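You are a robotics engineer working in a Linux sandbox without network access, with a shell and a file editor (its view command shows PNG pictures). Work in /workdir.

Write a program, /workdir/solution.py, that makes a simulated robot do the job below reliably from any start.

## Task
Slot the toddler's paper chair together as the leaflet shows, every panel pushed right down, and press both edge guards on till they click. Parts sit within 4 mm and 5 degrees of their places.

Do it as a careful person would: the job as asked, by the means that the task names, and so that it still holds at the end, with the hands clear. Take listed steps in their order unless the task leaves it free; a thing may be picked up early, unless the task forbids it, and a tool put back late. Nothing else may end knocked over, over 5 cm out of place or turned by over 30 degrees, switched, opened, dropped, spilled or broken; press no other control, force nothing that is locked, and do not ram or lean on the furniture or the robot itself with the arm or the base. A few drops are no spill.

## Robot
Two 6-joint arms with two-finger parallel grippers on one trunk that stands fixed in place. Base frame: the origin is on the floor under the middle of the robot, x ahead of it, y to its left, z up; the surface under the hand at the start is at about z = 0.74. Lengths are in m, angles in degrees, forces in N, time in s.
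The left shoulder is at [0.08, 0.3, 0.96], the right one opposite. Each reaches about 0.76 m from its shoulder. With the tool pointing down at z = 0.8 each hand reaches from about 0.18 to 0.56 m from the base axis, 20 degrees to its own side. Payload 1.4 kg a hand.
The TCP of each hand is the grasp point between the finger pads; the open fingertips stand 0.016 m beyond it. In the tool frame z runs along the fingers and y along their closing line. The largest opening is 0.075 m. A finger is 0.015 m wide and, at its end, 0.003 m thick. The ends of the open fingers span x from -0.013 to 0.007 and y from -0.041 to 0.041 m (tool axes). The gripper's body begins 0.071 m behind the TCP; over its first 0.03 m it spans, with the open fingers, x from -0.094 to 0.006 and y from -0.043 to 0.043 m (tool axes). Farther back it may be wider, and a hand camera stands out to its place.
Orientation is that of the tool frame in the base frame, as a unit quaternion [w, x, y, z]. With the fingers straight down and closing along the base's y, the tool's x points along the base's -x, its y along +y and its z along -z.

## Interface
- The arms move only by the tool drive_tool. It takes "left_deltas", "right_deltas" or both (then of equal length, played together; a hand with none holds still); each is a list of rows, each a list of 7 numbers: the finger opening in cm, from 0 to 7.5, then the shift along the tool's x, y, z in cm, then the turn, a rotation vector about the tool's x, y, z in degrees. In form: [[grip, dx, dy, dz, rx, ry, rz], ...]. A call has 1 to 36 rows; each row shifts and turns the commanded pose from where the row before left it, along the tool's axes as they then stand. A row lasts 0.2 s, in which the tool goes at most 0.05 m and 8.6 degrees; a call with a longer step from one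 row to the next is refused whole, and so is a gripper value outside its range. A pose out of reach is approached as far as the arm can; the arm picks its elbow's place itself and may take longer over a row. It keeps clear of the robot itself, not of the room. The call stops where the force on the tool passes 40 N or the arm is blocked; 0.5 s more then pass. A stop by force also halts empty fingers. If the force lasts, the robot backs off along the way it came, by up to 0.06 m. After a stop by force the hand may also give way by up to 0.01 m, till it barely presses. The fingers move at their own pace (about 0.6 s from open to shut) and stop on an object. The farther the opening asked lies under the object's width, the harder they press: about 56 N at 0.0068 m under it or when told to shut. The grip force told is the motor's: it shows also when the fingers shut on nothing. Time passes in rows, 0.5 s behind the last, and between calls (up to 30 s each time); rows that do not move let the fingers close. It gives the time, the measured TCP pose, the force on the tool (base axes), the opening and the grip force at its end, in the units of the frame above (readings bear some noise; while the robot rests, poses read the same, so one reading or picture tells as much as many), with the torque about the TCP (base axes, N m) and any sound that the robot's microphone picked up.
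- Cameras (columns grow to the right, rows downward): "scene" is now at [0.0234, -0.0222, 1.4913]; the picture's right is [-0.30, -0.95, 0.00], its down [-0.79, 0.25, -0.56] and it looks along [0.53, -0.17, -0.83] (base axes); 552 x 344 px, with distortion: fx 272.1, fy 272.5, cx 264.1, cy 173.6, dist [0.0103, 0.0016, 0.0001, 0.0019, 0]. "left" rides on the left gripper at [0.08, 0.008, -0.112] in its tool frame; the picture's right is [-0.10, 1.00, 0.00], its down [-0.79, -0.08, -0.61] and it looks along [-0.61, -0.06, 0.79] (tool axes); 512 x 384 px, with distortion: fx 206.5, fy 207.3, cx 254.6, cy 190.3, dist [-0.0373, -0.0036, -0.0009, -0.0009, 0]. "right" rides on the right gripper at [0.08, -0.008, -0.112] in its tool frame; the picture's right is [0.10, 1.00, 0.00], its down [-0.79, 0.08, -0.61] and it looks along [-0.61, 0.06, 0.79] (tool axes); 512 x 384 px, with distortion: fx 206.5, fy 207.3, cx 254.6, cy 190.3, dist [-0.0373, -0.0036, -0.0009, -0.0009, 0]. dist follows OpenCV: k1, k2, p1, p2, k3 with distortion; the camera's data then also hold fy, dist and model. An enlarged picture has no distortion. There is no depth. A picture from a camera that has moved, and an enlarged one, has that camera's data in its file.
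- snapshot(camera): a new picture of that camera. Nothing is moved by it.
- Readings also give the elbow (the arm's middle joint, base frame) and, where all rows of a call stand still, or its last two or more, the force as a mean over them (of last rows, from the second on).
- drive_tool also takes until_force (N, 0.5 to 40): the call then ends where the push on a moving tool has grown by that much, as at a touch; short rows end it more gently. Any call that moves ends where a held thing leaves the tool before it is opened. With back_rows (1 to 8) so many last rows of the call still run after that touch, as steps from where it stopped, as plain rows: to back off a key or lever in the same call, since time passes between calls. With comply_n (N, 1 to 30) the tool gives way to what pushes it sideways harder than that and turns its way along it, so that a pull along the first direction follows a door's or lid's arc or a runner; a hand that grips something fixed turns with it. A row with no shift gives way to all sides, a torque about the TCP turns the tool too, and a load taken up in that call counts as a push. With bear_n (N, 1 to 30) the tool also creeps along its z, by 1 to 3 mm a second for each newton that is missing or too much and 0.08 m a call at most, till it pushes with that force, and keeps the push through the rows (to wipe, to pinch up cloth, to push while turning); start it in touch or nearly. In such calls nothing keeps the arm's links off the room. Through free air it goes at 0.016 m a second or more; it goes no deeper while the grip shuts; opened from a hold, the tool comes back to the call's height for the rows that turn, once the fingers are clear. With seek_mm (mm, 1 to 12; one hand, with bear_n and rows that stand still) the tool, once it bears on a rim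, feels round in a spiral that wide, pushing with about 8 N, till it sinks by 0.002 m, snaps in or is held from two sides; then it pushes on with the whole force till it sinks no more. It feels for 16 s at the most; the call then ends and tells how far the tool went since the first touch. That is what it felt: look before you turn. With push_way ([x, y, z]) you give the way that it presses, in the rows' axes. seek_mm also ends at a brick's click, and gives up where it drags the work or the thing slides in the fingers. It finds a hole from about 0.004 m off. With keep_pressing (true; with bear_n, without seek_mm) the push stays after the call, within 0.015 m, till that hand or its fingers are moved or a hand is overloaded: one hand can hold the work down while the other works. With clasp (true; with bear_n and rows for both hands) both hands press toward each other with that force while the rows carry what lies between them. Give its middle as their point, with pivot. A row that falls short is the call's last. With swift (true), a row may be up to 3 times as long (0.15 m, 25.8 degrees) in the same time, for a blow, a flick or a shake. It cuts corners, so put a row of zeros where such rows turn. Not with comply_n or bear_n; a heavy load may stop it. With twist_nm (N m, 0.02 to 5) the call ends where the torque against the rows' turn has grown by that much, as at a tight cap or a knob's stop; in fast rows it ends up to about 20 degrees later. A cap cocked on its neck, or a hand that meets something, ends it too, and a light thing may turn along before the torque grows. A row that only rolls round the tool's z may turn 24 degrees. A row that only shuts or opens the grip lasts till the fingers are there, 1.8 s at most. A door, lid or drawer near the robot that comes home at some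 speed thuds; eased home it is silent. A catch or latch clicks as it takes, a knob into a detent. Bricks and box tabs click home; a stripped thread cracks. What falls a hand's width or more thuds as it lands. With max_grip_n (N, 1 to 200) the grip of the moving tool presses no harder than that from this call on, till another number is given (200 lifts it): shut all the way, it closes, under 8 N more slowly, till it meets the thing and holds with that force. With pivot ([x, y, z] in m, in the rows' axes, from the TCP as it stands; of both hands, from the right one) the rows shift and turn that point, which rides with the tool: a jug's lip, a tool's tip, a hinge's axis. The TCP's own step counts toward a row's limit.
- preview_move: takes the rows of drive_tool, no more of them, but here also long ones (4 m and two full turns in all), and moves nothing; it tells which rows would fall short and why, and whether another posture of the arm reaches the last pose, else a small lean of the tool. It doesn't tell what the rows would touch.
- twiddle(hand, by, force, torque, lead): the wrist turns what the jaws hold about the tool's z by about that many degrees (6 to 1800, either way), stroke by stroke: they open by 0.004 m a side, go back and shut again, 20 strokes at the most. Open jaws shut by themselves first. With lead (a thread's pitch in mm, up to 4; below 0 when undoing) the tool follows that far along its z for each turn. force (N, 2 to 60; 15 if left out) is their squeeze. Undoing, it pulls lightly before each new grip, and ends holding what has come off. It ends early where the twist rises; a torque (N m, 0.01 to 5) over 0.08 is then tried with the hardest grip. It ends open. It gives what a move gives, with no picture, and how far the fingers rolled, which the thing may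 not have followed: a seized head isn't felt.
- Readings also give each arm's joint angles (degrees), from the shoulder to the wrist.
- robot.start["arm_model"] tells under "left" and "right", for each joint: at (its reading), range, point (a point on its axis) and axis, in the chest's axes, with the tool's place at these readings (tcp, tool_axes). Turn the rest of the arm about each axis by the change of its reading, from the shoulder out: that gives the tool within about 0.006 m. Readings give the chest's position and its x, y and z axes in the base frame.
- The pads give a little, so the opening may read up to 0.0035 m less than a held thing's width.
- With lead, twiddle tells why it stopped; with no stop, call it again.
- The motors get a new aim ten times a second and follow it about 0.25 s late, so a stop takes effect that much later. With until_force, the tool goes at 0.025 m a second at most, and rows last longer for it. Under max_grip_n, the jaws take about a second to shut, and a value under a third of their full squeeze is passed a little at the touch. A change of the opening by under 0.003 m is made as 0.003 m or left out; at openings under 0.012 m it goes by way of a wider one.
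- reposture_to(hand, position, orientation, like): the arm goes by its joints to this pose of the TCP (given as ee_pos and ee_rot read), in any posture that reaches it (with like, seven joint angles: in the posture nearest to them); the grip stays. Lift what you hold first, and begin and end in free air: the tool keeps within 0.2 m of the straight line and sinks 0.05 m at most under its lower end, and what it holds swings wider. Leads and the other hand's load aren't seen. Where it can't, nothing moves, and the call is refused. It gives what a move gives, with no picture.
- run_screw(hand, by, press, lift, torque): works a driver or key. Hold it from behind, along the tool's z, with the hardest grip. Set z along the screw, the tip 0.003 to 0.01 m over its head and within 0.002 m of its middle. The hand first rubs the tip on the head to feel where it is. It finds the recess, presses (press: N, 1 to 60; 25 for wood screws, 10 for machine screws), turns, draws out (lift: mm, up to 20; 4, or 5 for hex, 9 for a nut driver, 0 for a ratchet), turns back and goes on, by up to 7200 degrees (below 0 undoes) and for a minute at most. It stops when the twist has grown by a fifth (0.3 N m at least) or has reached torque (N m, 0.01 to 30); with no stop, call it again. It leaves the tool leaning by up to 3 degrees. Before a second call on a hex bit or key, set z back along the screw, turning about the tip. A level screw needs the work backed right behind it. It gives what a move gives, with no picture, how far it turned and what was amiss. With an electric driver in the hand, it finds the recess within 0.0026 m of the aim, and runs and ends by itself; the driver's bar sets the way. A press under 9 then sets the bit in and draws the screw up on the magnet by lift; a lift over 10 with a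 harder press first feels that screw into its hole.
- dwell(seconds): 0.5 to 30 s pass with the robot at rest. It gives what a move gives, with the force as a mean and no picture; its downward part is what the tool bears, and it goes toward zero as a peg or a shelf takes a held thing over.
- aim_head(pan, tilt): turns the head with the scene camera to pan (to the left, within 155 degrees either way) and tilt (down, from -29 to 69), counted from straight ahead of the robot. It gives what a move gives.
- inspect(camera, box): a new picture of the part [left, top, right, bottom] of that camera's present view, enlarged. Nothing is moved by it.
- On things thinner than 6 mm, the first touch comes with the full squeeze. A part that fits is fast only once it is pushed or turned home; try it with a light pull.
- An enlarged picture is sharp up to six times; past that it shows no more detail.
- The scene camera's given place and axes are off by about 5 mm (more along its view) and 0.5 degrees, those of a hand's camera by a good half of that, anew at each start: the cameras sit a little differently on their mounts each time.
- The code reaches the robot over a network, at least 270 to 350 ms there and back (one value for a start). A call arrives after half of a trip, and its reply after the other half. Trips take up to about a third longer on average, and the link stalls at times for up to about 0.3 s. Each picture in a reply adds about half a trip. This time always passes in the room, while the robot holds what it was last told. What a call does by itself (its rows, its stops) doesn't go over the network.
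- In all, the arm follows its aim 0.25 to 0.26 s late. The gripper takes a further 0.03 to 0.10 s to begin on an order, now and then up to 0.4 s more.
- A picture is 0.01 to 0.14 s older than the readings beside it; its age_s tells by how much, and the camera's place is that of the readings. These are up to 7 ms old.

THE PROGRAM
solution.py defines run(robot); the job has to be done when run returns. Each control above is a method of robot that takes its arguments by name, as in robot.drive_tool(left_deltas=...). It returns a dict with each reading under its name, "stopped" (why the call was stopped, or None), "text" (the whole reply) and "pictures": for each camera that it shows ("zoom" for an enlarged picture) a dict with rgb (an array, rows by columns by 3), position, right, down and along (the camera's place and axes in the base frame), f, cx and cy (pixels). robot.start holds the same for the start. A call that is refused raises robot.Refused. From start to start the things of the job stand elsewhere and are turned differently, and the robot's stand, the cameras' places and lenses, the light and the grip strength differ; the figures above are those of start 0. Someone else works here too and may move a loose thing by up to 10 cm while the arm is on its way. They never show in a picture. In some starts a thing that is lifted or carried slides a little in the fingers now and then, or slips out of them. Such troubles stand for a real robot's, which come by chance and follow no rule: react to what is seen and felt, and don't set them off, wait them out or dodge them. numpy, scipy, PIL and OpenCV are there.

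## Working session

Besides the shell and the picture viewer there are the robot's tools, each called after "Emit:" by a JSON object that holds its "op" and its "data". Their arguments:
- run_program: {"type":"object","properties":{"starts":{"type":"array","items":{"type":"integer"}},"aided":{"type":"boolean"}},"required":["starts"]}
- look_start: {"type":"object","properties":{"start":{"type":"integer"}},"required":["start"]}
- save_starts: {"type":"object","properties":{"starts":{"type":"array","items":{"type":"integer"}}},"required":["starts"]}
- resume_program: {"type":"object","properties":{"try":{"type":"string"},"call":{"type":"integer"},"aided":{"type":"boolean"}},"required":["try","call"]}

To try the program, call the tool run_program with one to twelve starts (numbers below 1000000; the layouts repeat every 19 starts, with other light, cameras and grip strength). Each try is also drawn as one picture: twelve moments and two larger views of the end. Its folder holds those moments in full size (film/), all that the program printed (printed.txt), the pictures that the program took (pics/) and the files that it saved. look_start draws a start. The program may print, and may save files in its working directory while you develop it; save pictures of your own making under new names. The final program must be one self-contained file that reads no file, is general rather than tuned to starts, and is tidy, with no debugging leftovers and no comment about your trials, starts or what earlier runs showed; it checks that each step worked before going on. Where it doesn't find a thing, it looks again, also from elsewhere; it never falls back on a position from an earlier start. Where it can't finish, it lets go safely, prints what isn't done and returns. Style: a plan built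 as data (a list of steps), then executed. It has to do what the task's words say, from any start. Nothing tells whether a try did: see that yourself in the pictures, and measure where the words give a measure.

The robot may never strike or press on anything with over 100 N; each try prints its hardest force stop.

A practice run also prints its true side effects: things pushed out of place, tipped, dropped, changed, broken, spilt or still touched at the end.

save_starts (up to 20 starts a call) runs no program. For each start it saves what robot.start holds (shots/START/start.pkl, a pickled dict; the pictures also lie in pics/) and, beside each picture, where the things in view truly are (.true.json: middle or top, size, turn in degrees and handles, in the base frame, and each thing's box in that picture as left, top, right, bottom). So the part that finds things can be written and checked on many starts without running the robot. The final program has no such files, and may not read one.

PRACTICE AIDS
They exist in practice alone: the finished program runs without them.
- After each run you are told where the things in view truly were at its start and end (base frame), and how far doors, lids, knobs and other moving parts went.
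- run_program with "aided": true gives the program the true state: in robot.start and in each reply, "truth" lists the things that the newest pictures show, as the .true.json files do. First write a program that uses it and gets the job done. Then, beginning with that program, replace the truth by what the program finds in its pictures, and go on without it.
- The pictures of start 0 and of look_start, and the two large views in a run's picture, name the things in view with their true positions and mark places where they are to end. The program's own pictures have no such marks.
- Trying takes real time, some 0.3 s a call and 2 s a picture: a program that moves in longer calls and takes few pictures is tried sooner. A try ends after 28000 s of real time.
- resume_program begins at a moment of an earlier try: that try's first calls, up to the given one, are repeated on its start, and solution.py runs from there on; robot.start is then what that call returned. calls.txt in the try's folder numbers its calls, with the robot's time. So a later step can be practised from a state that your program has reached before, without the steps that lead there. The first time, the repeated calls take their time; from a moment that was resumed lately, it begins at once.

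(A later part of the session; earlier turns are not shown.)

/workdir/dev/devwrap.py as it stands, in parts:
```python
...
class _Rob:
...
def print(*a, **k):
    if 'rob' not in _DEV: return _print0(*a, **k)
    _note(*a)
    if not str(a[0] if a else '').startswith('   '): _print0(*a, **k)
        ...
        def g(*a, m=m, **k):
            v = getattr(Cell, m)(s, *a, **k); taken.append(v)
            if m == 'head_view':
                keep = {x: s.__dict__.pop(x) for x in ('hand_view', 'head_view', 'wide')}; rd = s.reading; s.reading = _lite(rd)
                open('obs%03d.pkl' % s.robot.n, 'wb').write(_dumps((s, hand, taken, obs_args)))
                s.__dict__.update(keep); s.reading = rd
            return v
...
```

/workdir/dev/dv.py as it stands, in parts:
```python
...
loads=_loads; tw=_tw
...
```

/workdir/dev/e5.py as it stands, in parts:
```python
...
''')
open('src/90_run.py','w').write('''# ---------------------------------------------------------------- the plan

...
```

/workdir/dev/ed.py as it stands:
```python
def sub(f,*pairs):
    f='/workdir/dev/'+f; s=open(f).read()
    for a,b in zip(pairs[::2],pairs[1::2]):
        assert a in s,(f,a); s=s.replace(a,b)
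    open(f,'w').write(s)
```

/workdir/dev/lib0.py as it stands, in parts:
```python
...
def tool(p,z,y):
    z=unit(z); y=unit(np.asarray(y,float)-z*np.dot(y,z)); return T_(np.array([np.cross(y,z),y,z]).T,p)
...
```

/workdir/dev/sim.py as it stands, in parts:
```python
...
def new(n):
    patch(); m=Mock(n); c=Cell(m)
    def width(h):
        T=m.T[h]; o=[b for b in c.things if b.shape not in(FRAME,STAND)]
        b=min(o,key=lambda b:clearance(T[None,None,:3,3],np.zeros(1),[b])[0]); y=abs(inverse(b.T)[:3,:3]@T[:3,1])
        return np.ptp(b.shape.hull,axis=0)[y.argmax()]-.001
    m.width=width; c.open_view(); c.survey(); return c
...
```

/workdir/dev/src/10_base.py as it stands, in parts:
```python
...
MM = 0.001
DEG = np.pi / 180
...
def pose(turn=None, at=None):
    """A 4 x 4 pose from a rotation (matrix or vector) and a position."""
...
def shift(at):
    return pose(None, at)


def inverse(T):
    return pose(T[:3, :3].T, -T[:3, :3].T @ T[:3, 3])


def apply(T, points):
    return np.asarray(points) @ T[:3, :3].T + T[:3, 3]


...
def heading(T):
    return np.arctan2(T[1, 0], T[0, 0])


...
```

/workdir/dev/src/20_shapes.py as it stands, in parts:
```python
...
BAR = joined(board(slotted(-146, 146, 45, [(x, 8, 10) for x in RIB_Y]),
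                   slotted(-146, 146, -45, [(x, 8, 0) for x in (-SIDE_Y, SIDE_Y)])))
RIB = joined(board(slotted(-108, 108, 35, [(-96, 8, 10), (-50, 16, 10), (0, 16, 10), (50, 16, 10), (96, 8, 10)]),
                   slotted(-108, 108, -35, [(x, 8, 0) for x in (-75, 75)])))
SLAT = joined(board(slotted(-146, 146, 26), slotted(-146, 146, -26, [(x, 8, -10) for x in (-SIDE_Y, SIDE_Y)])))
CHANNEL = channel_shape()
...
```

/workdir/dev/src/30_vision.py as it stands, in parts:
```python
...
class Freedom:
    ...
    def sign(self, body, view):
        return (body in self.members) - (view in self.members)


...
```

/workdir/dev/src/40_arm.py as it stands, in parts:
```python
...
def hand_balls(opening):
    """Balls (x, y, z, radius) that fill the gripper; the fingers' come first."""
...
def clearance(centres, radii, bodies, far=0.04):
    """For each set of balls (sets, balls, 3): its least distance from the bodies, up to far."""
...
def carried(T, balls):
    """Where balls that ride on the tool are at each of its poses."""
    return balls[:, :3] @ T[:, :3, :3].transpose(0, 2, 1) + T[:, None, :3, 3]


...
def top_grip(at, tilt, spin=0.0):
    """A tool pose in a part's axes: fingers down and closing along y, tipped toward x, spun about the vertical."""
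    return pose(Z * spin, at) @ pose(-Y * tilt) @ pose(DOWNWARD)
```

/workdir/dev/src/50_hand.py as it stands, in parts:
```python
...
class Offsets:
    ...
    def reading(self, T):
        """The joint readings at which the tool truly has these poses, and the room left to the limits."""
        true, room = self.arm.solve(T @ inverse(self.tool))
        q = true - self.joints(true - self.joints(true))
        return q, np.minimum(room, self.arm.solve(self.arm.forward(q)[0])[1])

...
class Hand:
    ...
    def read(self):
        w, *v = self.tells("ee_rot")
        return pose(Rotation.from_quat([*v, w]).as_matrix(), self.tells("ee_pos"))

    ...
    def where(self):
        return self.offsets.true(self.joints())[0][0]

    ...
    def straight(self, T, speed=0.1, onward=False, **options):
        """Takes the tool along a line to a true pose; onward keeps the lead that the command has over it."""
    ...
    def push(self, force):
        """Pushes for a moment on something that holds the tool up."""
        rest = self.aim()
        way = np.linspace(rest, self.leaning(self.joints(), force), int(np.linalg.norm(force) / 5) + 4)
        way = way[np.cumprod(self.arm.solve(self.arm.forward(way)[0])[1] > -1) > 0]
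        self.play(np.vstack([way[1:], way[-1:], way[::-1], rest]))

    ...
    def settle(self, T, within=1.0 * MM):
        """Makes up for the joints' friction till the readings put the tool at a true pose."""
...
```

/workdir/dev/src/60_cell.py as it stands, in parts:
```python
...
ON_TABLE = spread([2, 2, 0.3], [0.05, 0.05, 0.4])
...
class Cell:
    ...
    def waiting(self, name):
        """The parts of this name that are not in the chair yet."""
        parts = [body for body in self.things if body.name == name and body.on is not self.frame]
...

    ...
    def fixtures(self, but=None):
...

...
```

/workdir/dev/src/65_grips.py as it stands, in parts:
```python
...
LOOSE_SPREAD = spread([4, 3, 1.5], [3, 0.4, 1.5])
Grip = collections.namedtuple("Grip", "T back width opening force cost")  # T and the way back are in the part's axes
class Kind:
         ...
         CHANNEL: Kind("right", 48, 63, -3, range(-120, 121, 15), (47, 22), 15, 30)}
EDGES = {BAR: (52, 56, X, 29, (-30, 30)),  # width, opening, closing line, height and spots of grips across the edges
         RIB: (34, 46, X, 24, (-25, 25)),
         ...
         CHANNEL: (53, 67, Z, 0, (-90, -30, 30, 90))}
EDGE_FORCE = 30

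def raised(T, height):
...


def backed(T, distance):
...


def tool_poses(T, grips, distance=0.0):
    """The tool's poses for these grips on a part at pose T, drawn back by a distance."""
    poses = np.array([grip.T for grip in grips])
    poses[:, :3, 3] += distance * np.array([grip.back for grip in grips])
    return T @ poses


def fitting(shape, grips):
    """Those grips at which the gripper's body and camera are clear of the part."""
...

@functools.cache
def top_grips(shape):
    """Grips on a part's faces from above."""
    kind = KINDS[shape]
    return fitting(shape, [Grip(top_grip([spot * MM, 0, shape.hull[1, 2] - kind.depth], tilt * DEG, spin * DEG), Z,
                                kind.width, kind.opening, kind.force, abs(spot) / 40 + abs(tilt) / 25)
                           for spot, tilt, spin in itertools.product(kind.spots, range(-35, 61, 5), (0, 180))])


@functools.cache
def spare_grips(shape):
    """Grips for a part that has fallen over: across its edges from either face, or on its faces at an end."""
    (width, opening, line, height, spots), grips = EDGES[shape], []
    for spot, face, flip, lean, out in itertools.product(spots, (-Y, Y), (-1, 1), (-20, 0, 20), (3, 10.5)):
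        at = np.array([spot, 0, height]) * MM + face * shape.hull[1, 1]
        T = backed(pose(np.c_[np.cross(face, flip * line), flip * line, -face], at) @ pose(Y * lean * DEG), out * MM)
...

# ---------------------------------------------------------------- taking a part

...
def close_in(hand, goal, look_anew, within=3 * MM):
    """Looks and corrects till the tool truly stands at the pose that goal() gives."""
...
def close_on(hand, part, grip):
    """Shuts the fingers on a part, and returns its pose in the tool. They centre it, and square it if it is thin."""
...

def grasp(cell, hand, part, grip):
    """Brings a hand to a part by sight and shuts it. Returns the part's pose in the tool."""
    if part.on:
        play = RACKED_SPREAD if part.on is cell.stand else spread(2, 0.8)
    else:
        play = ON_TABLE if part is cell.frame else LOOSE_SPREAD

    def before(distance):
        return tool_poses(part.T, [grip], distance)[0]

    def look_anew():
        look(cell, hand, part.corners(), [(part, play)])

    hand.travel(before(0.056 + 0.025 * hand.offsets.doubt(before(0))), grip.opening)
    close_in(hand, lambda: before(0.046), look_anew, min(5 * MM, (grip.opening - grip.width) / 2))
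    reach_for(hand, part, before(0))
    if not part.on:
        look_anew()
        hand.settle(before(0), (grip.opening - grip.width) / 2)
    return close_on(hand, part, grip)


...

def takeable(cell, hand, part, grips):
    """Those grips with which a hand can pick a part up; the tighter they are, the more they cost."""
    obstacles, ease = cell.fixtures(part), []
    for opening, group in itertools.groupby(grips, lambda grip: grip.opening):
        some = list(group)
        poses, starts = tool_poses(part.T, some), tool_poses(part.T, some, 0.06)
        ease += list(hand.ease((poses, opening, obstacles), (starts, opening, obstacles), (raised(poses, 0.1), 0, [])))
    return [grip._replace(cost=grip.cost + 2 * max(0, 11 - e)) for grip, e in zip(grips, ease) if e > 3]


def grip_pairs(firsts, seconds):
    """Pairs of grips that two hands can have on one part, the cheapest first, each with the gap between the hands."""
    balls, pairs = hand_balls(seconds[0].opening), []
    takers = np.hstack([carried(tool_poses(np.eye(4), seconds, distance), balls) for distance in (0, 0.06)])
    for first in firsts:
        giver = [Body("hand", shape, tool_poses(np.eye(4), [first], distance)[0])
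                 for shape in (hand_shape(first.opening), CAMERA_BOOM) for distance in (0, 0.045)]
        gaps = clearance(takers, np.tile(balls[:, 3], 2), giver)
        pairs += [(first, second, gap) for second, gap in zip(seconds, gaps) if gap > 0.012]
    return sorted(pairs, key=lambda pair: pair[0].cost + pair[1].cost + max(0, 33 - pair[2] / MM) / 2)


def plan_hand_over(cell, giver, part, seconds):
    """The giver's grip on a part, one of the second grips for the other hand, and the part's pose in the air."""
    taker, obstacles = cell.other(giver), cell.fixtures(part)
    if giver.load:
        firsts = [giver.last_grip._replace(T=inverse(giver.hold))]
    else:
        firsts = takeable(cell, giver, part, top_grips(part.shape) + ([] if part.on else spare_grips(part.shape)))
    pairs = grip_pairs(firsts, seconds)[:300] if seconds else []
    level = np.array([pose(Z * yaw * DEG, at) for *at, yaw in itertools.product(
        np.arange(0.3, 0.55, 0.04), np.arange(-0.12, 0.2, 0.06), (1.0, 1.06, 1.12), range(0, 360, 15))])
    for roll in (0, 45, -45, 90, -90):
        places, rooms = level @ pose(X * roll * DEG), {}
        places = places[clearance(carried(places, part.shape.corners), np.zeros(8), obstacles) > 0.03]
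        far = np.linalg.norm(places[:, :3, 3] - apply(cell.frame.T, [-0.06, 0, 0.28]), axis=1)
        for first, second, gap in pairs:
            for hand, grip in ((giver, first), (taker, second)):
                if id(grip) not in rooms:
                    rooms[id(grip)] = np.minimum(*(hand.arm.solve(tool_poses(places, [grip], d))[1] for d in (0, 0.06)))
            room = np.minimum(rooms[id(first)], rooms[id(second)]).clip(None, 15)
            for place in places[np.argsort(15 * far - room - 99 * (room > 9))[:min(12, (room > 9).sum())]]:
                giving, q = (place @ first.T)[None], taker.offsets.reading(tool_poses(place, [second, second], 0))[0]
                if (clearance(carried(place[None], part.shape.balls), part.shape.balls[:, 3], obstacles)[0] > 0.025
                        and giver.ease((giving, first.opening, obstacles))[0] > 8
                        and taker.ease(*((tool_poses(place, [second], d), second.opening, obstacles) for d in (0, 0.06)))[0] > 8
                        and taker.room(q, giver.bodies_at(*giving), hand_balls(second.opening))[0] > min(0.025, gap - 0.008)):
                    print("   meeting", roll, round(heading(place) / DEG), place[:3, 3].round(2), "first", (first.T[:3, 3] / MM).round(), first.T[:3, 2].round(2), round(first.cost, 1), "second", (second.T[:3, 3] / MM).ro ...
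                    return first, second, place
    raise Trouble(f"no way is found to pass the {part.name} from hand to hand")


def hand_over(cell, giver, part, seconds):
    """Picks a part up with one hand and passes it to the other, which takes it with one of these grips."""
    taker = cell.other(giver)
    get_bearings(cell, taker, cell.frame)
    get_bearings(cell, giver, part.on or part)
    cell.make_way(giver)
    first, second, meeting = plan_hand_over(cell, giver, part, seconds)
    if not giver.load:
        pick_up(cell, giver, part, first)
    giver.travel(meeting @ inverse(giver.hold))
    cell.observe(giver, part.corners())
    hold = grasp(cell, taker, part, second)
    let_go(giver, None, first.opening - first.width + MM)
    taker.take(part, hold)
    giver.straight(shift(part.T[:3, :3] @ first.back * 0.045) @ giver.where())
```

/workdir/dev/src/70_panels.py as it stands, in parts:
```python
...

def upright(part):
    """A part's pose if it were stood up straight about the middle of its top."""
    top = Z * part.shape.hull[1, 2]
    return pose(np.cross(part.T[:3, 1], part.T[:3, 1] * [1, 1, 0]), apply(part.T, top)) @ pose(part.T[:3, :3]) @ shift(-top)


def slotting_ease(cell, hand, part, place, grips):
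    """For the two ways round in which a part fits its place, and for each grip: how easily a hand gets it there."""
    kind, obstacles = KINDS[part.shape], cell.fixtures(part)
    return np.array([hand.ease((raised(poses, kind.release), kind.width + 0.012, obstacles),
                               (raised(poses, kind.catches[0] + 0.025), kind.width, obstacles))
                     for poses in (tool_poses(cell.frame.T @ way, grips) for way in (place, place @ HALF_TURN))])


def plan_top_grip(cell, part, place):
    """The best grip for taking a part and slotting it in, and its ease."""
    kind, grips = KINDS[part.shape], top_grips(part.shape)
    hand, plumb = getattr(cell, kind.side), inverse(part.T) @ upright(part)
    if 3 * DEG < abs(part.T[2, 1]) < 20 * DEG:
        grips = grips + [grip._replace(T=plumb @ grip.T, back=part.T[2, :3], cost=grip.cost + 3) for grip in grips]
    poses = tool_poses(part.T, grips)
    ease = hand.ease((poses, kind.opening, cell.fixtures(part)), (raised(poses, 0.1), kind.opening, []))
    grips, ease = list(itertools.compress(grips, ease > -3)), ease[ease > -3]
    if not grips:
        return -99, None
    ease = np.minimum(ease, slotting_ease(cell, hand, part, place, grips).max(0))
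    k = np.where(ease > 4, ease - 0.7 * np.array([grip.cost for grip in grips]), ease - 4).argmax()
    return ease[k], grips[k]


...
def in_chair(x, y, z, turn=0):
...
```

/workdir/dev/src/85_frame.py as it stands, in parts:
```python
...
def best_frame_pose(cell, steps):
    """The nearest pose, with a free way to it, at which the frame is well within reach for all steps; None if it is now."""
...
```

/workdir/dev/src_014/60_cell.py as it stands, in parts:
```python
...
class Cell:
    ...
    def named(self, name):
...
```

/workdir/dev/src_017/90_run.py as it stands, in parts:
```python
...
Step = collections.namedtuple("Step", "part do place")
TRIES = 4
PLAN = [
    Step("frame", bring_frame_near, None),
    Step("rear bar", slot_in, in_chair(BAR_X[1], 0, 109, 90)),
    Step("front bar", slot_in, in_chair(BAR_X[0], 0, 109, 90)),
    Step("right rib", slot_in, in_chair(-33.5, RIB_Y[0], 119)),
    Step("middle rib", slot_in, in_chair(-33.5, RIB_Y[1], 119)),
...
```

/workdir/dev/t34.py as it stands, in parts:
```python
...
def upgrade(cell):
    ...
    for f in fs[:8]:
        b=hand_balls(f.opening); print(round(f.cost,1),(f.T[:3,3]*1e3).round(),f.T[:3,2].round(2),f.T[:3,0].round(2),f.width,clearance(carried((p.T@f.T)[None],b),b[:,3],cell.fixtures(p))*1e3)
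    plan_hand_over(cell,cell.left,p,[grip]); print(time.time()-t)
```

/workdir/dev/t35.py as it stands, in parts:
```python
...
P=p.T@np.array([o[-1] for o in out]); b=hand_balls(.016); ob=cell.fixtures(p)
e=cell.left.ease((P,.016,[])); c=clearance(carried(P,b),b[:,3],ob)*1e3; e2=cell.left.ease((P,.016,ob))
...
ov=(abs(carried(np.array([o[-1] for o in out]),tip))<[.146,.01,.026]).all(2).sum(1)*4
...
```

```bash
cd /workdir/dev; cat >> t35.py <<'E'
print()
for k,o in enumerate(out):
    if o[0]==-1 and o[3]==0 and o[4]==0 and o[5] in(0,-20):
        q,r=cell.left.offsets.reading(P[k]); print(o[:-1],(q[0]/DEG).round(),r.round(),round(e[k]),round(e2[k]),[(x.name,round(v*1e3)) for x in ob for v in clearance(carried(P[k:k+1],b),b[:,3],[x]) if v<.003],ov[k])
E
python3 t35.py | tail -24
```

```text
(-1, 10, 0, 0, 0, -20) [-18.  24. 131.  25.  66. -10.] [40.] 12 1 [('red slat', -8)] 408
(-1, 10, 0, 0, 0, 0) [-27.  35. 123.  35.  47. -25.] [36.] 12 -22 [('trunk', 0), ('beyond', -14), ('red slat', -6)] 412
(-1, 10, 1, 0, 0, -20) [-44.  48. 132.  47.  40. 119.] [-1.] -1 -97 [('beyond', -54), ('red slat', -4)] 188
(-1, 10, 1, 0, 0, 0) [-36.  26. 147.  25.  50. 144.] [-26.] -26 -26 [('beyond', -12), ('red slat', -3)] 192
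(-1, 20, 0, 0, 0, -20) [-20.  18. 140.  12.  64.  -4.] [31.] 12 -11 [('trunk', -11), ('red slat', -7)] 420
(-1, 20, 0, 0, 0, 0) [-30.  30. 133.  20.  43. -20.] [32.] 12 -15 [('trunk', -15), ('beyond', -13), ('red slat', -6)] 420
(-1, 20, 1, 0, 0, -20) [-46.  48. 139.  34.  33. 120.] [-2.] -2 -90 [('trunk', -6), ('beyond', -54), ('red slat', -3)] 200
(-1, 20, 1, 0, 0, 0) [-38.  26. 156.   6.  44. 150.] [-32.] -32 -32 [('trunk', -6), ('beyond', -13), ('red slat', -1)] 200
(-1, 30, 0, 0, 0, -20) [-22.  13. 150.  -3.  63.   2.] [21.] 12 -21 [('trunk', -21), ('red slat', -7)] 428
(-1, 30, 0, 0, 0, 0) [-33.  25. 144.   3.  40. -14.] [27.] 12 -26 [('trunk', -26), ('beyond', -14), ('red slat', -6)] 428
(-1, 30, 1, 0, 0, -20) [-48.  50. 146.  17.  26. 123.] [-5.] -5 -5 [('table', 0), ('trunk', -27), ('beyond', -41), ('red slat', -1)] 208
(-1, 30, 1, 0, 0, 0) [-38.  32. 166. -23.  40. 160.] [-42.] -42 -42 [('trunk', -25), ('beyond', -5), ('red slat', -1)] 212
(-1, 40, 0, 0, 0, -20) [-24.  11. 159. -19.  64.   9.] [12.] 12 -28 [('trunk', -27), ('red slat', -6)] 428
(-1, 40, 0, 0, 0, 0) [-36.  24. 154. -19.  38.  -6.] [17.] 12 -33 [('trunk', -33), ('beyond', -14), ('red slat', -7)] 424
(-1, 40, 1, 0, 0, -20) [-48.  56. 153. -11.  18. 134.] [-16.] -16 -16 [('table', -13), ('trunk', -44), ('beyond', -34), ('red slat', 0)] 216
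(-1, 40, 1, 0, 0, 0) [-37.  56. 173. -72.  39. 175.] [-57.] -57 -57 [('trunk', -42), ('beyond', -1), ('red slat', -1)] 224
(-1, 50, 0, 0, 0, -20) [-24.  13. 168. -41.  65.  16.] [3.] 3 -29 [('trunk', -29), ('red slat', -6)] 416
(-1, 50, 0, 0, 0, 0) [-38.  30. 164. -49.  36.   5.] [8.] 8 -36 [('trunk', -36), ('beyond', -13), ('red slat', -6)] 416
(-1, 50, 1, 0, 0, -20) [-46.  78. 162. -81.  14. 168.] [-50.] -50 -50 [('table', -27), ('trunk', -57), ('beyond', -34), ('red slat', 0)] 232
(-1, 50, 1, 0, 0, 0) [ -32.   96.  172. -132.   42. -167.] [-49.] -49 -49 [('table', -3), ('trunk', -61), ('beyond', -2), ('red slat', 0)] 232
(-1, 60, 0, 0, 0, -20) [-24.  28. 176. -74.  69.  24.] [-5.] -5 -5 [('trunk', -27), ('red slat', -4)] 392
(-1, 60, 0, 0, 0, 0) [-40.  50. 170. -92.  37.  16.] [-7.] -7 -7 [('trunk', -34), ('beyond', -7), ('red slat', -5)] 388
(-1, 60, 1, 0, 0, -20) [ -41.  112.  152. -152.   19. -148.] [-67.] -67 -67 [('table', -40), ('trunk', -65), ('beyond', -28), ('red slat', 0)] 248
(-1, 60, 1, 0, 0, 0) [ -22. -243.  164.  199.   54. -150.] [-158.] -158 -158 [('table', -16), ('trunk', -72), ('beyond', 0), ('red slat', 1)] 252
```

```bash
cd /workdir/dev; python3 - <<'E'
f='/workdir/dev/src/65_grips.py'; s=open(f).read()
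def cut(s,a,b,new=''):
    i=s.index(a); j=s.index(b,i); return s[:i]+new+s[j:]
s=cut(s,'EDGES = {','EDGE_FORCE','''PINCHES = {  # other ways to hold a part: closing line, width, opening, and the x, y and z of spots between the fingers
    BAR: [(X, 52, 56, (-30, 30), [0], (22, 38)), (Y, 6, 20, (-30, 30), [0], [42])],
    RIB: [(X, 34, 46, (-25, 25), [0], (18, 28)), (Y, 6, 20, (-25, 25), [0], [32])],
    SLAT: [(Z, 52, 66, range(-105, 106, 15), [0], [0]), (X, 22, 26, (-135, 135), [0], (-19, -22))],
    CHANNEL: [(Z, 53, 67, (-90, -30, 30, 90), (-14, 14), [0])]}
''')
s=cut(s,'@functools.cache\ndef spare_grips','# ---------------------------------------------------------------- taking a part','''@functools.cache
def spare_grips(shape):
    """Grips from all round for a part that has fallen over: across its edges, on a tab, or on the very rim."""
    grips = []
    for line, width, opening, *spots in PINCHES[shape]:
        square = pose(np.c_[np.cross(line, np.roll(line, 1)), line, np.roll(line, 1)])
        for *spot, flip, turn, out in itertools.product(*spots, (0, 180), range(0, 360, 15), (7, 13)):
            T = shift(np.array(spot) * MM) @ square @ pose(Y * turn * DEG) @ pose(Z * flip * DEG)
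            cost = abs(spot[0]) / 40 + 5 * abs(T[0, 2]) + out / 3 + 20 / (opening - width)
            if abs(T[0, 2]) < 0.6:
                grips.append(Grip(backed(T, out * MM), -T[:3, 2], width * MM, opening * MM, EDGE_FORCE, cost))
    return fitting(shape, grips)


''')
s=cut(s,'def takeable(','def grip_pairs(','''def takeable(cell, hand, part, grips):
    """Those grips with which a hand can pick a part up; the tighter they are, the more they cost."""
    obstacles, result = cell.fixtures(part), []
    for opening, group in itertools.groupby(grips, lambda grip: grip.opening):
        some, balls = list(group), hand_balls(opening)
        poses, tips = tool_poses(part.T, some), balls[balls[:, 2] > -0.03]
        ease = hand.ease((poses, opening, obstacles), (tool_poses(part.T, some, 0.06), opening, obstacles),
                         (raised(poses, 0.1), opening, []))
        gaps = np.min([clearance(carried(tool_poses(part.T, some, distance), tips), tips[:, 3], cell.fixtures(), 0.004)
                       for distance in (0, 0.005, 0.012, 0.025)], axis=0) / MM
        result += [grip._replace(cost=grip.cost + 2 * max(0, 9 - e) + 2 * (4 - gap))
                   for grip, e, gap in zip(some, ease, gaps) if e > 3 and gap > 0.5]
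    return result


''')
s=s.replace("tool_poses(place, [second, second], 0))[0]","tool_poses(place, [second]))[0]")
open(f,'w').write(s)
E
sed -i 's/b=hand_balls(f.opening); print(round/b=hand_balls(f.opening); print((p.T@f.T)[:3,2].round(2),round/' t34.py; python3 t34.py
```

```text
   fallen green slat 63 0.86 [0.444 0.32  0.781] 2 [ 0.01 -0.69  0.73]
True 4.235558032989502
[ 55.532 406.569  40.221]
12.0 [ 0.     0.94  -0.342] 0.24314403533935547Traceback (most recent call last):
  File "/workdir/dev/t34.py", line 21, in <module>
    plan_hand_over(cell,cell.left,p,[grip]); print(time.time()-t)
    ~~~~~~~~~~~~~~^^^^^^^^^^^^^^^^^^^^^^^^^
  File "/workdir/dev/src/65_grips.py", line 229, in plan_hand_over
    raise Trouble(f"no way is found to pass the {part.name} from hand to hand")
dv.Trouble: no way is found to pass the green slat from hand to hand
```

```bash
cd /workdir/dev; cat > t35.py <<'E'
from t34 import *
run='017_start91'; cell=loads(open('/workdir/runs/%s/ck_9.pkl'%run,'rb').read()); upgrade(cell)
th=loads(open('c91.pkl','rb').read()); p=th[-1]; cell.things=[b for b in cell.things if b.name!='green slat']+[p]; p.T=raised(p.T,.002)
G=[g for g in spare_grips(SLAT) if g.width<.03 and g.T[0,3]<0]; print(len(G),len(spare_grips(SLAT)))
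P=tool_poses(p.T,G); b=hand_balls(.026); tips=b[b[:,2]>-.03]; ob=cell.fixtures(p)
e=cell.left.ease((P,.026,[])); e2=cell.left.ease((P,.026,ob))
for k in np.flatnonzero(e>0):
    if abs(G[k].T[2,3]+.019-G[k].back[2]*.007)<1e-4: print(P[k,:3,2].round(2),P[k,:3,0].round(2),round(e[k]),round(e2[k]),[(x.name,round(v*1e3,1)) for x in cell.fixtures() for v in clearance(carried(P[k:k+1],b),b[:,3],[x]) if v<.003])
E
python3 t35.py
```

```text
192 984
[-0.02  0.73 -0.69] [-0.03  0.68  0.73] 12 -10 [('table', np.float64(1.7)), ('stand', np.float64(-8.4)), ('yellow slat', np.float64(-10.4)), ('green slat', np.float64(1.0))]
[-0.02  0.73 -0.69] [-0.03  0.68  0.73] 12 -12 [('stand', np.float64(-4.3)), ('yellow slat', np.float64(-12.0)), ('green slat', np.float64(2.0))]
[-0.03  0.88 -0.47] [-0.03  0.47  0.88] 12 -44 [('table', np.float64(-23.2)), ('stand', np.float64(-20.1)), ('yellow slat', np.float64(-10.7)), ('green slat', np.float64(1.0))]
[-0.04  0.97 -0.23] [-0.02  0.23  0.97] 5 -85 [('table', np.float64(-48.7)), ('stand', np.float64(-30.0)), ('yellow slat', np.float64(-9.0)), ('green slat', np.float64(1.0))]
[ 0.03 -0.68 -0.73] [-0.02  0.73 -0.69] 7 -47 [('beyond', np.float64(-47.4)), ('red slat', np.float64(-7.6)), ('green slat', np.float64(-9.0))]
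[ 0.03 -0.47 -0.88] [-0.03  0.88 -0.47] 12 -35 [('beyond', np.float64(-34.7)), ('red slat', np.float64(2.9)), ('green slat', np.float64(-5.8))]
[ 0.02 -0.23 -0.97] [-0.04  0.97 -0.23] 12 -13 [('beyond', np.float64(-12.9)), ('yellow slat', np.float64(0.0)), ('green slat', np.float64(-2.7))]
[ 0.01  0.03 -1.  ] [-0.04  1.    0.03] 12 -2 [('yellow slat', np.float64(-8.6)), ('green slat', np.float64(0.1))]
[-0.    0.29 -0.96] [-0.04  0.96  0.29] 12 -10 [('yellow slat', np.float64(-10.2)), ('green slat', np.float64(1.0))]
[-0.01  0.53 -0.85] [-0.04  0.85  0.53] 12 -10 [('yellow slat', np.float64(-9.7)), ('green slat', np.float64(1.0))]
[ 0.04 -0.96 -0.29] [ 0.   -0.29  0.96] 12 -105 [('table', np.float64(-43.1)), ('beyond', np.float64(-69.3)), ('stand', np.float64(-11.3)), ('red slat', np.float64(-9.0)), ('green slat', np.float64(-2.7))]
[ 0.04 -0.85 -0.53] [ 0.01 -0.53  0.85] 12 -84 [('table', np.float64(-17.5)), ('beyond', np.float64(-80.8)), ('stand', np.float64(-4.7)), ('red slat', np.float64(-8.9)), ('green slat', np.float64(-5.8))]
[ 0.03 -0.68 -0.73] [ 0.02 -0.73  0.69] 12 -87 [('beyond', np.float64(-47.0)), ('red slat', np.float64(-12.3)), ('green slat', np.float64(-9.0))]
[ 0.03 -0.47 -0.88] [ 0.03 -0.88  0.47] 12 -34 [('beyond', np.float64(-24.2)), ('red slat', np.float64(-11.5)), ('green slat', np.float64(-9.8))]
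[ 0.02 -0.23 -0.97] [ 0.04 -0.97  0.23] 12 -8 [('beyond', np.float64(-5.2)), ('red slat', np.float64(-8.0)), ('green slat', np.float64(-9.0))]
[ 0.01  0.03 -1.  ] [ 0.04 -1.   -0.03] 12 0 [('red slat', np.float64(-6.8)), ('green slat', np.float64(-8.0))]
[-0.    0.29 -0.96] [ 0.04 -0.96 -0.29] 12 8 [('red slat', np.float64(0.3)), ('green slat', np.float64(-6.0))]
[-0.01  0.53 -0.85] [ 0.04 -0.85 -0.53] 12 5 [('green slat', np.float64(-3.9))]
[-0.    0.29 -0.96] [-0.04  0.96  0.29] 12 -7 [('yellow slat', np.float64(-7.0)), ('green slat', np.float64(1.6))]
[-0.    0.29 -0.96] [ 0.04 -0.96 -0.29] 12 12 [('green slat', np.float64(-5.3))]
```

```bash
cd /workdir/dev; sed -i 's/(-135, 135), \[0\], (-19, -22))/(-135, 135), [0], (-19, -22, -25))/' src/65_grips.py; python3 t34.py
```

```text
   fallen green slat 63 0.86 [0.444 0.32  0.781] 2 [ 0.01 -0.69  0.73]
True 4.293605327606201
[ 55.532 406.569  40.221]
12.0 [ 0.     0.94  -0.342] 0.21060466766357422Traceback (most recent call last):
  File "/workdir/dev/t34.py", line 21, in <module>
    plan_hand_over(cell,cell.left,p,[grip]); print(time.time()-t)
    ~~~~~~~~~~~~~~^^^^^^^^^^^^^^^^^^^^^^^^^
  File "/workdir/dev/src/65_grips.py", line 229, in plan_hand_over
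    raise Trouble(f"no way is found to pass the {part.name} from hand to hand")
dv.Trouble: no way is found to pass the green slat from hand to hand
```

```bash
cd /workdir/dev; sed -i 's/if abs(G\[k\].T\[2,3\]+.019-G\[k\].back\[2\]\*.007)<1e-4: print(/if e2[k]>-3: print(((G[k].T@[0,0,.007,1])[1:3]*1e3).round(),/' t35.py; python3 t35.py | sed 's/np.float64//g'
```

```text
288 1176
[  0. -19.] [ 0.01  0.03 -1.  ] [-0.04  1.    0.03] 12 -2 [('yellow slat', (-8.6)), ('green slat', (0.1))]
[ -4. -15.] [ 0.01  0.03 -1.  ] [-0.04  1.    0.03] 12 4 [('yellow slat', (-4.5)), ('green slat', (-1.6))]
[  0. -19.] [ 0.01  0.03 -1.  ] [ 0.04 -1.   -0.03] 12 0 [('red slat', (-6.8)), ('green slat', (-8.0))]
[ -4. -15.] [ 0.01  0.03 -1.  ] [ 0.04 -1.   -0.03] 12 4 [('red slat', (-6.0)), ('green slat', (-6.0))]
[  0. -19.] [-0.    0.29 -0.96] [ 0.04 -0.96 -0.29] 12 8 [('red slat', (0.3)), ('green slat', (-6.0))]
[ -5. -16.] [-0.    0.29 -0.96] [ 0.04 -0.96 -0.29] 12 12 [('red slat', (2.6)), ('green slat', (-5.3))]
[  0. -19.] [-0.01  0.53 -0.85] [ 0.04 -0.85 -0.53] 12 5 [('green slat', (-3.9))]
[ -6. -17.] [-0.01  0.53 -0.85] [ 0.04 -0.85 -0.53] 12 5 [('green slat', (-1.3))]
[ -4. -18.] [ 0.01  0.03 -1.  ] [-0.04  1.    0.03] 12 1 [('yellow slat', (-6.3)), ('green slat', (1.0))]
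[  0. -22.] [ 0.01  0.03 -1.  ] [ 0.04 -1.   -0.03] 12 -2 [('red slat', (-7.2)), ('green slat', (-8.0))]
[ -4. -18.] [ 0.01  0.03 -1.  ] [ 0.04 -1.   -0.03] 12 4 [('red slat', (-4.4)), ('green slat', (-6.0))]
[  0. -22.] [-0.    0.29 -0.96] [ 0.04 -0.96 -0.29] 12 7 [('red slat', (-1.0)), ('green slat', (-6.0))]
[ -5. -19.] [-0.    0.29 -0.96] [ 0.04 -0.96 -0.29] 12 12 [('green slat', (-5.3))]
[  0. -22.] [-0.01  0.53 -0.85] [ 0.04 -0.85 -0.53] 12 2 [('yellow slat', (1.9)), ('green slat', (-3.9))]
[ -6. -20.] [-0.01  0.53 -0.85] [ 0.04 -0.85 -0.53] 12 2 [('yellow slat', (2.1)), ('green slat', (-1.3))]
[ -4. -21.] [ 0.01  0.03 -1.  ] [-0.04  1.    0.03] 12 -1 [('yellow slat', (-7.4)), ('green slat', (1.0))]
[ -4. -21.] [ 0.01  0.03 -1.  ] [ 0.04 -1.   -0.03] 12 1 [('red slat', (-6.6)), ('green slat', (-6.0))]
[  0. -25.] [-0.    0.29 -0.96] [ 0.04 -0.96 -0.29] 12 6 [('red slat', (-1.0)), ('green slat', (-6.0))]
[ -5. -22.] [-0.    0.29 -0.96] [ 0.04 -0.96 -0.29] 12 12 [('green slat', (-3.2))]
[  0. -25.] [-0.01  0.53 -0.85] [ 0.04 -0.85 -0.53] 12 -1 [('yellow slat', (-1.1)), ('green slat', (-1.1))]
[ -6. -23.] [-0.01  0.53 -0.85] [ 0.04 -0.85 -0.53] 12 -1 [('yellow slat', (-0.8)), ('green slat', (-1.3))]
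```

```bash
cd /workdir/dev; python3 - <<'E'
from ed import sub
f='/workdir/dev/src/70_panels.py'; s=open(f).read()
def cut(s,a,b,new=''):
    i=s.index(a); j=s.index(b,i); return s[:i]+new+s[j:]
s=cut(s,'def upright(','def slotting_ease(')
s=s.replace("hand, plumb = getattr(cell, kind.side), inverse(part.T) @ upright(part)","hand, plumb = getattr(cell, kind.side), righted(part, part.shape.hull[1, 2])")
s=s.replace("3 * DEG < abs(part.T[2, 1]) < 20 * DEG","3 * DEG < abs(lean_of(part)) < 20 * DEG")
open(f,'w').write(s)
sub('src/65_grips.py',
"(Y, 6, 20, (-30, 30), [0], [42])","(Y, 6, 20, (-30, 30), [0], [40])","(Y, 6, 20, (-25, 25), [0], [32])","(Y, 6, 20, (-25, 25), [0], [30])",
"(X, 22, 26, (-135, 135), [0], (-19, -22, -25))","(Y, 6, 20, (-75, -60, -45, 45, 60, 75), [0], [21])",
"def tool_poses(",'''def lean_of(part):
    return np.arctan2(part.T[2, 1], part.T[2, 2])


def righted(part, height):
    """In a part's axes: its pose if it were stood up straight about its middle line at some height."""
    return pose(-X * lean_of(part), Z * height) @ shift(-Z * height)


def tool_poses(''',
'''def grasp(cell, hand, part, grip):
    """Brings a hand to a part by sight and shuts it. Returns the part's pose in the tool."""
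''','''def approach(cell, hand, part, grip):
    """Brings a hand by sight to its grip on a part."""
''',
'''    close_in(hand, lambda: before(0.046), look_anew, min(5 * MM, (grip.opening - grip.width) / 2))
''','''    close_in(hand, lambda: before(0.046), look_anew, within)
''','''    def before(distance):
        return tool_poses(part.T, [grip], distance)[0]
''','''    def before(distance):
        return tool_poses(part.T, [grip], distance)[0]
''',
'''        hand.settle(before(0), (grip.opening - grip.width) / 2)
    return close_on(hand, part, grip)
''','''        hand.settle(before(0), within)


def grasp(cell, hand, part, grip):
    approach(cell, hand, part, grip)
    return close_on(hand, part, grip)
''',
'''        play = ON_TABLE if part is cell.frame else LOOSE_SPREAD
''','''        play = ON_TABLE if part is cell.frame else LOOSE_SPREAD
    within = np.clip((grip.opening - grip.width) / 3, 2 * MM, 5 * MM)
''',
"def grip_pairs(",'''def prop_up(cell, hand, panel):
    """Pushes the foot of a panel toward the neighbour that it leans on, so that its top rises clear of that."""
    lean, (foot, top) = lean_of(panel), panel.shape.hull[:, 2]
    plumb, side = righted(panel, foot), np.sign(lean)
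    pushes = takeable(cell, hand, panel, [
        Grip(plumb @ top_grip([spot * MM, side * 0.011, foot + 0.012], tilt * DEG, spin), plumb[:3, 2], 0, 0, 0, abs(spot) / 10)
        for spot, tilt, spin in itertools.product(range(-60, 61, 15), range(-30, 41, 10), (0, np.pi))])
    if pushes:
        approach(cell, hand, panel, min(pushes, key=lambda push: push.cost))
        stroke = 0.006 + (top - foot - 0.016) * (np.tan(abs(lean)) - 0.3)
        hand.straight(shift(-side * stroke * (panel.T @ plumb)[:3, 1]) @ hand.where(), 0.03)
        hand.straight(raised(hand.where(), 0.07))


def grip_pairs(''',
'''    pairs = grip_pairs(firsts, seconds)[:300] if seconds else []
''','''    pairs = grip_pairs(firsts, seconds)[:300] if seconds else []
''',
'''    first, second, meeting = plan_hand_over(cell, giver, part, seconds)
''','''    try:
        first, second, meeting = plan_hand_over(cell, giver, part, seconds)
    except Trouble:
        if not part.on and part.shape is not CHANNEL and 20 * DEG < abs(lean_of(part)) < 50 * DEG:
            prop_up(cell, giver, part)
        raise
''')
sub('src/90_run.py','TRIES = 4','TRIES = 5')
E
cat > t36.py <<'E'
"""mock: recovery planning for fallen parts. t36.py start case..."""
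from sim import *
dv.find_guards=lambda c:c.waiting("guard")
n=int(sys.argv[1])
def lay(cell,name,roll,foot_y,foot_z):
    p=cell.named(name); p.on=None; lo=p.shape.hull[0,2]; y=apply(inverse(cell.stand.T),p.T[:3,3])
    p.T=cell.stand.T@pose(X*roll*DEG,[y[0],y[1]+foot_y*MM,foot_z*MM])@shift(-Z*lo); return p
def upto(cell,k):
    ch=sorted([b for b in cell.things if b.shape is CHANNEL],key=lambda b:-b.T[1,3])
    for s in PLAN[1:k]:
        p=ch.pop(0) if s.part=='channel' else cell.named(s.part); p.T=cell.frame.T@s.place; p.on=cell.frame
base=new(n); g=best_frame_pose(base,[s for s in PLAN if s.place is not None])
cases=dict(barflat=(1,'rear bar',90,-10,3),bar2flat=(2,'front bar',90,-3,28),barlean=(1,'rear bar',-19,6,26),bar2lean=(2,'front bar',-27,2,26),
 ribflat=(3,'right rib',90,-3,28),riblean=(3,'right rib',-28,0,26),ribup=(3,'right rib',-18,11,26),greenlean=(10,'green slat',-42,-2,27),greenright=(10,'green slat',42,2,27),greenup=(10,'green slat',-18,17,26),greenupr=(10,'green slat',18,-17,26),
 yellowflat=(11,'yellow slat',90,-3,28),redflat=(12,'red slat',-90,-40,28),chan=(9,'channel',90,0,0),chan2=(9,'channel',-90,0,0),slatseat=(11,'yellow slat',90,0,0))
for c in sys.argv[2:] or cases:
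    k,name,roll,fy,fz=cases[c]; cell=new(n)
    if g is not None: cell.frame.T=g
    upto(cell,k)
    if name=='channel':
        p=cell.waiting('channel')[0]; p.T=pose(Z*heading(p.T),[*p.T[:2,3],.74+.033])@pose(X*roll*DEG)
    elif c=='slatseat':
        p=cell.named(name); p.on=None; p.T=cell.frame.T@in_chair(-20,0,163,-80)@pose(X*roll*DEG)
    else: lay(cell,name,roll,fy,fz)
    t=time.time(); print('==',n,c,end=' ')
    try: PLAN[k].do(cell,PLAN[k].part,PLAN[k].place); print('OK',round(time.time()-t))
    except Trouble as e: print('TROUBLE',e,round(time.time()-t),cell.robot.calls)
E
(python3 t36.py 15 barflat bar2flat barlean bar2lean ribflat riblean ribup chan > o1.txt 2>&1 &  python3 t36.py 15 greenlean greenright greenup greenupr yellowflat redflat chan2 slatseat >o2.txt 2>&1; wait); cat o1.txt o2.txt | grep -v 'lowered\|seated\|watch\|drawn' | cut -c1-220
```

```text
   frame 7.2 [-75.   0.   0.   0.   0.   8.]
== 15 barflat TROUBLE no way is found to pass the rear bar from hand to hand 2 5
== 15 bar2flat TROUBLE no way is found to pass the front bar from hand to hand 2 5
== 15 barlean    grip 12 -16 25 17
TROUBLE the left arm cannot reach there 0 7
== 15 bar2lean    grip 12 -16 20 0
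OK 1
== 15 ribflat TROUBLE no way is found to pass the right rib from hand to hand 2 5
== 15 riblean    grip 3 -25 40 0
OK 1
== 15 ribup    grip 10 -25 50 0
OK 1
== 15 chan    meeting 0 165 [0.34 0.18 1.  ] first [-90.  21.   0.] [-0. -1.  0.] 6.0 second [60.  0. 29.] [-0.5   0.   -0.87] 39
OK 6
   frame 7.2 [-75.   0.   0.   0.   0.   8.]
== 15 greenlean    edge grip 12.0 [0. 0. 0.] [ 0.    0.94 -0.34]
TROUBLE no way is found to pass the green slat from hand to hand 2 9
== 15 greenright    edge grip 12.0 [0. 0. 0.] [ 0.    0.94 -0.34]
TROUBLE no way is found to pass the green slat from hand to hand 2 9
== 15 greenup    edge grip 12.0 [0. 0. 0.] [ 0.    0.94 -0.34]
   meeting 0 -60 [ 0.34 -0.06  1.  ] first [-82.   0.  32.] [ 0.5   0.   -0.87] 10.1 second [0. 0. 0.] [ 0.    0.94 -0.34] 38
OK 3
== 15 greenupr    edge grip 12.0 [0. 0. 0.] [ 0.    0.94 -0.34]
   meeting 0 -60 [ 0.34 -0.06  1.  ] first [-82.   0.  32.] [ 0.5   0.   -0.87] 10.1 second [0. 0. 0.] [ 0.    0.94 -0.34] 38
OK 3
== 15 yellowflat    edge grip 12.0 [0. 0. 0.] [ 0.    0.94 -0.34]
   meeting 0 -15 [ 0.3  -0.06  1.06] first [-92.   7.   0.] [ 0.26 -0.97  0.  ] 7.3 second [0. 0. 0.] [ 0.    0.94 -0.34] 40
OK 4
== 15 redflat    edge grip 12.0 [0. 0. 0.] [ 0.    0.94 -0.34]
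TROUBLE no way is found to pass the red slat from hand to hand 1 4
== 15 chan2    meeting 0 -60 [0.38 0.06 1.  ] first [28.  7.  0.] [0.26 0.97 0.  ] 5.8 second [-60.   0.  29.] [ 0.5   0.   -0.87] 30
OK 5
== 15 slatseat    edge grip 12.0 [0. 0. 0.] [ 0.    0.94 -0.34]
TROUBLE no way is found to pass the yellow slat from hand to hand 4 4
```

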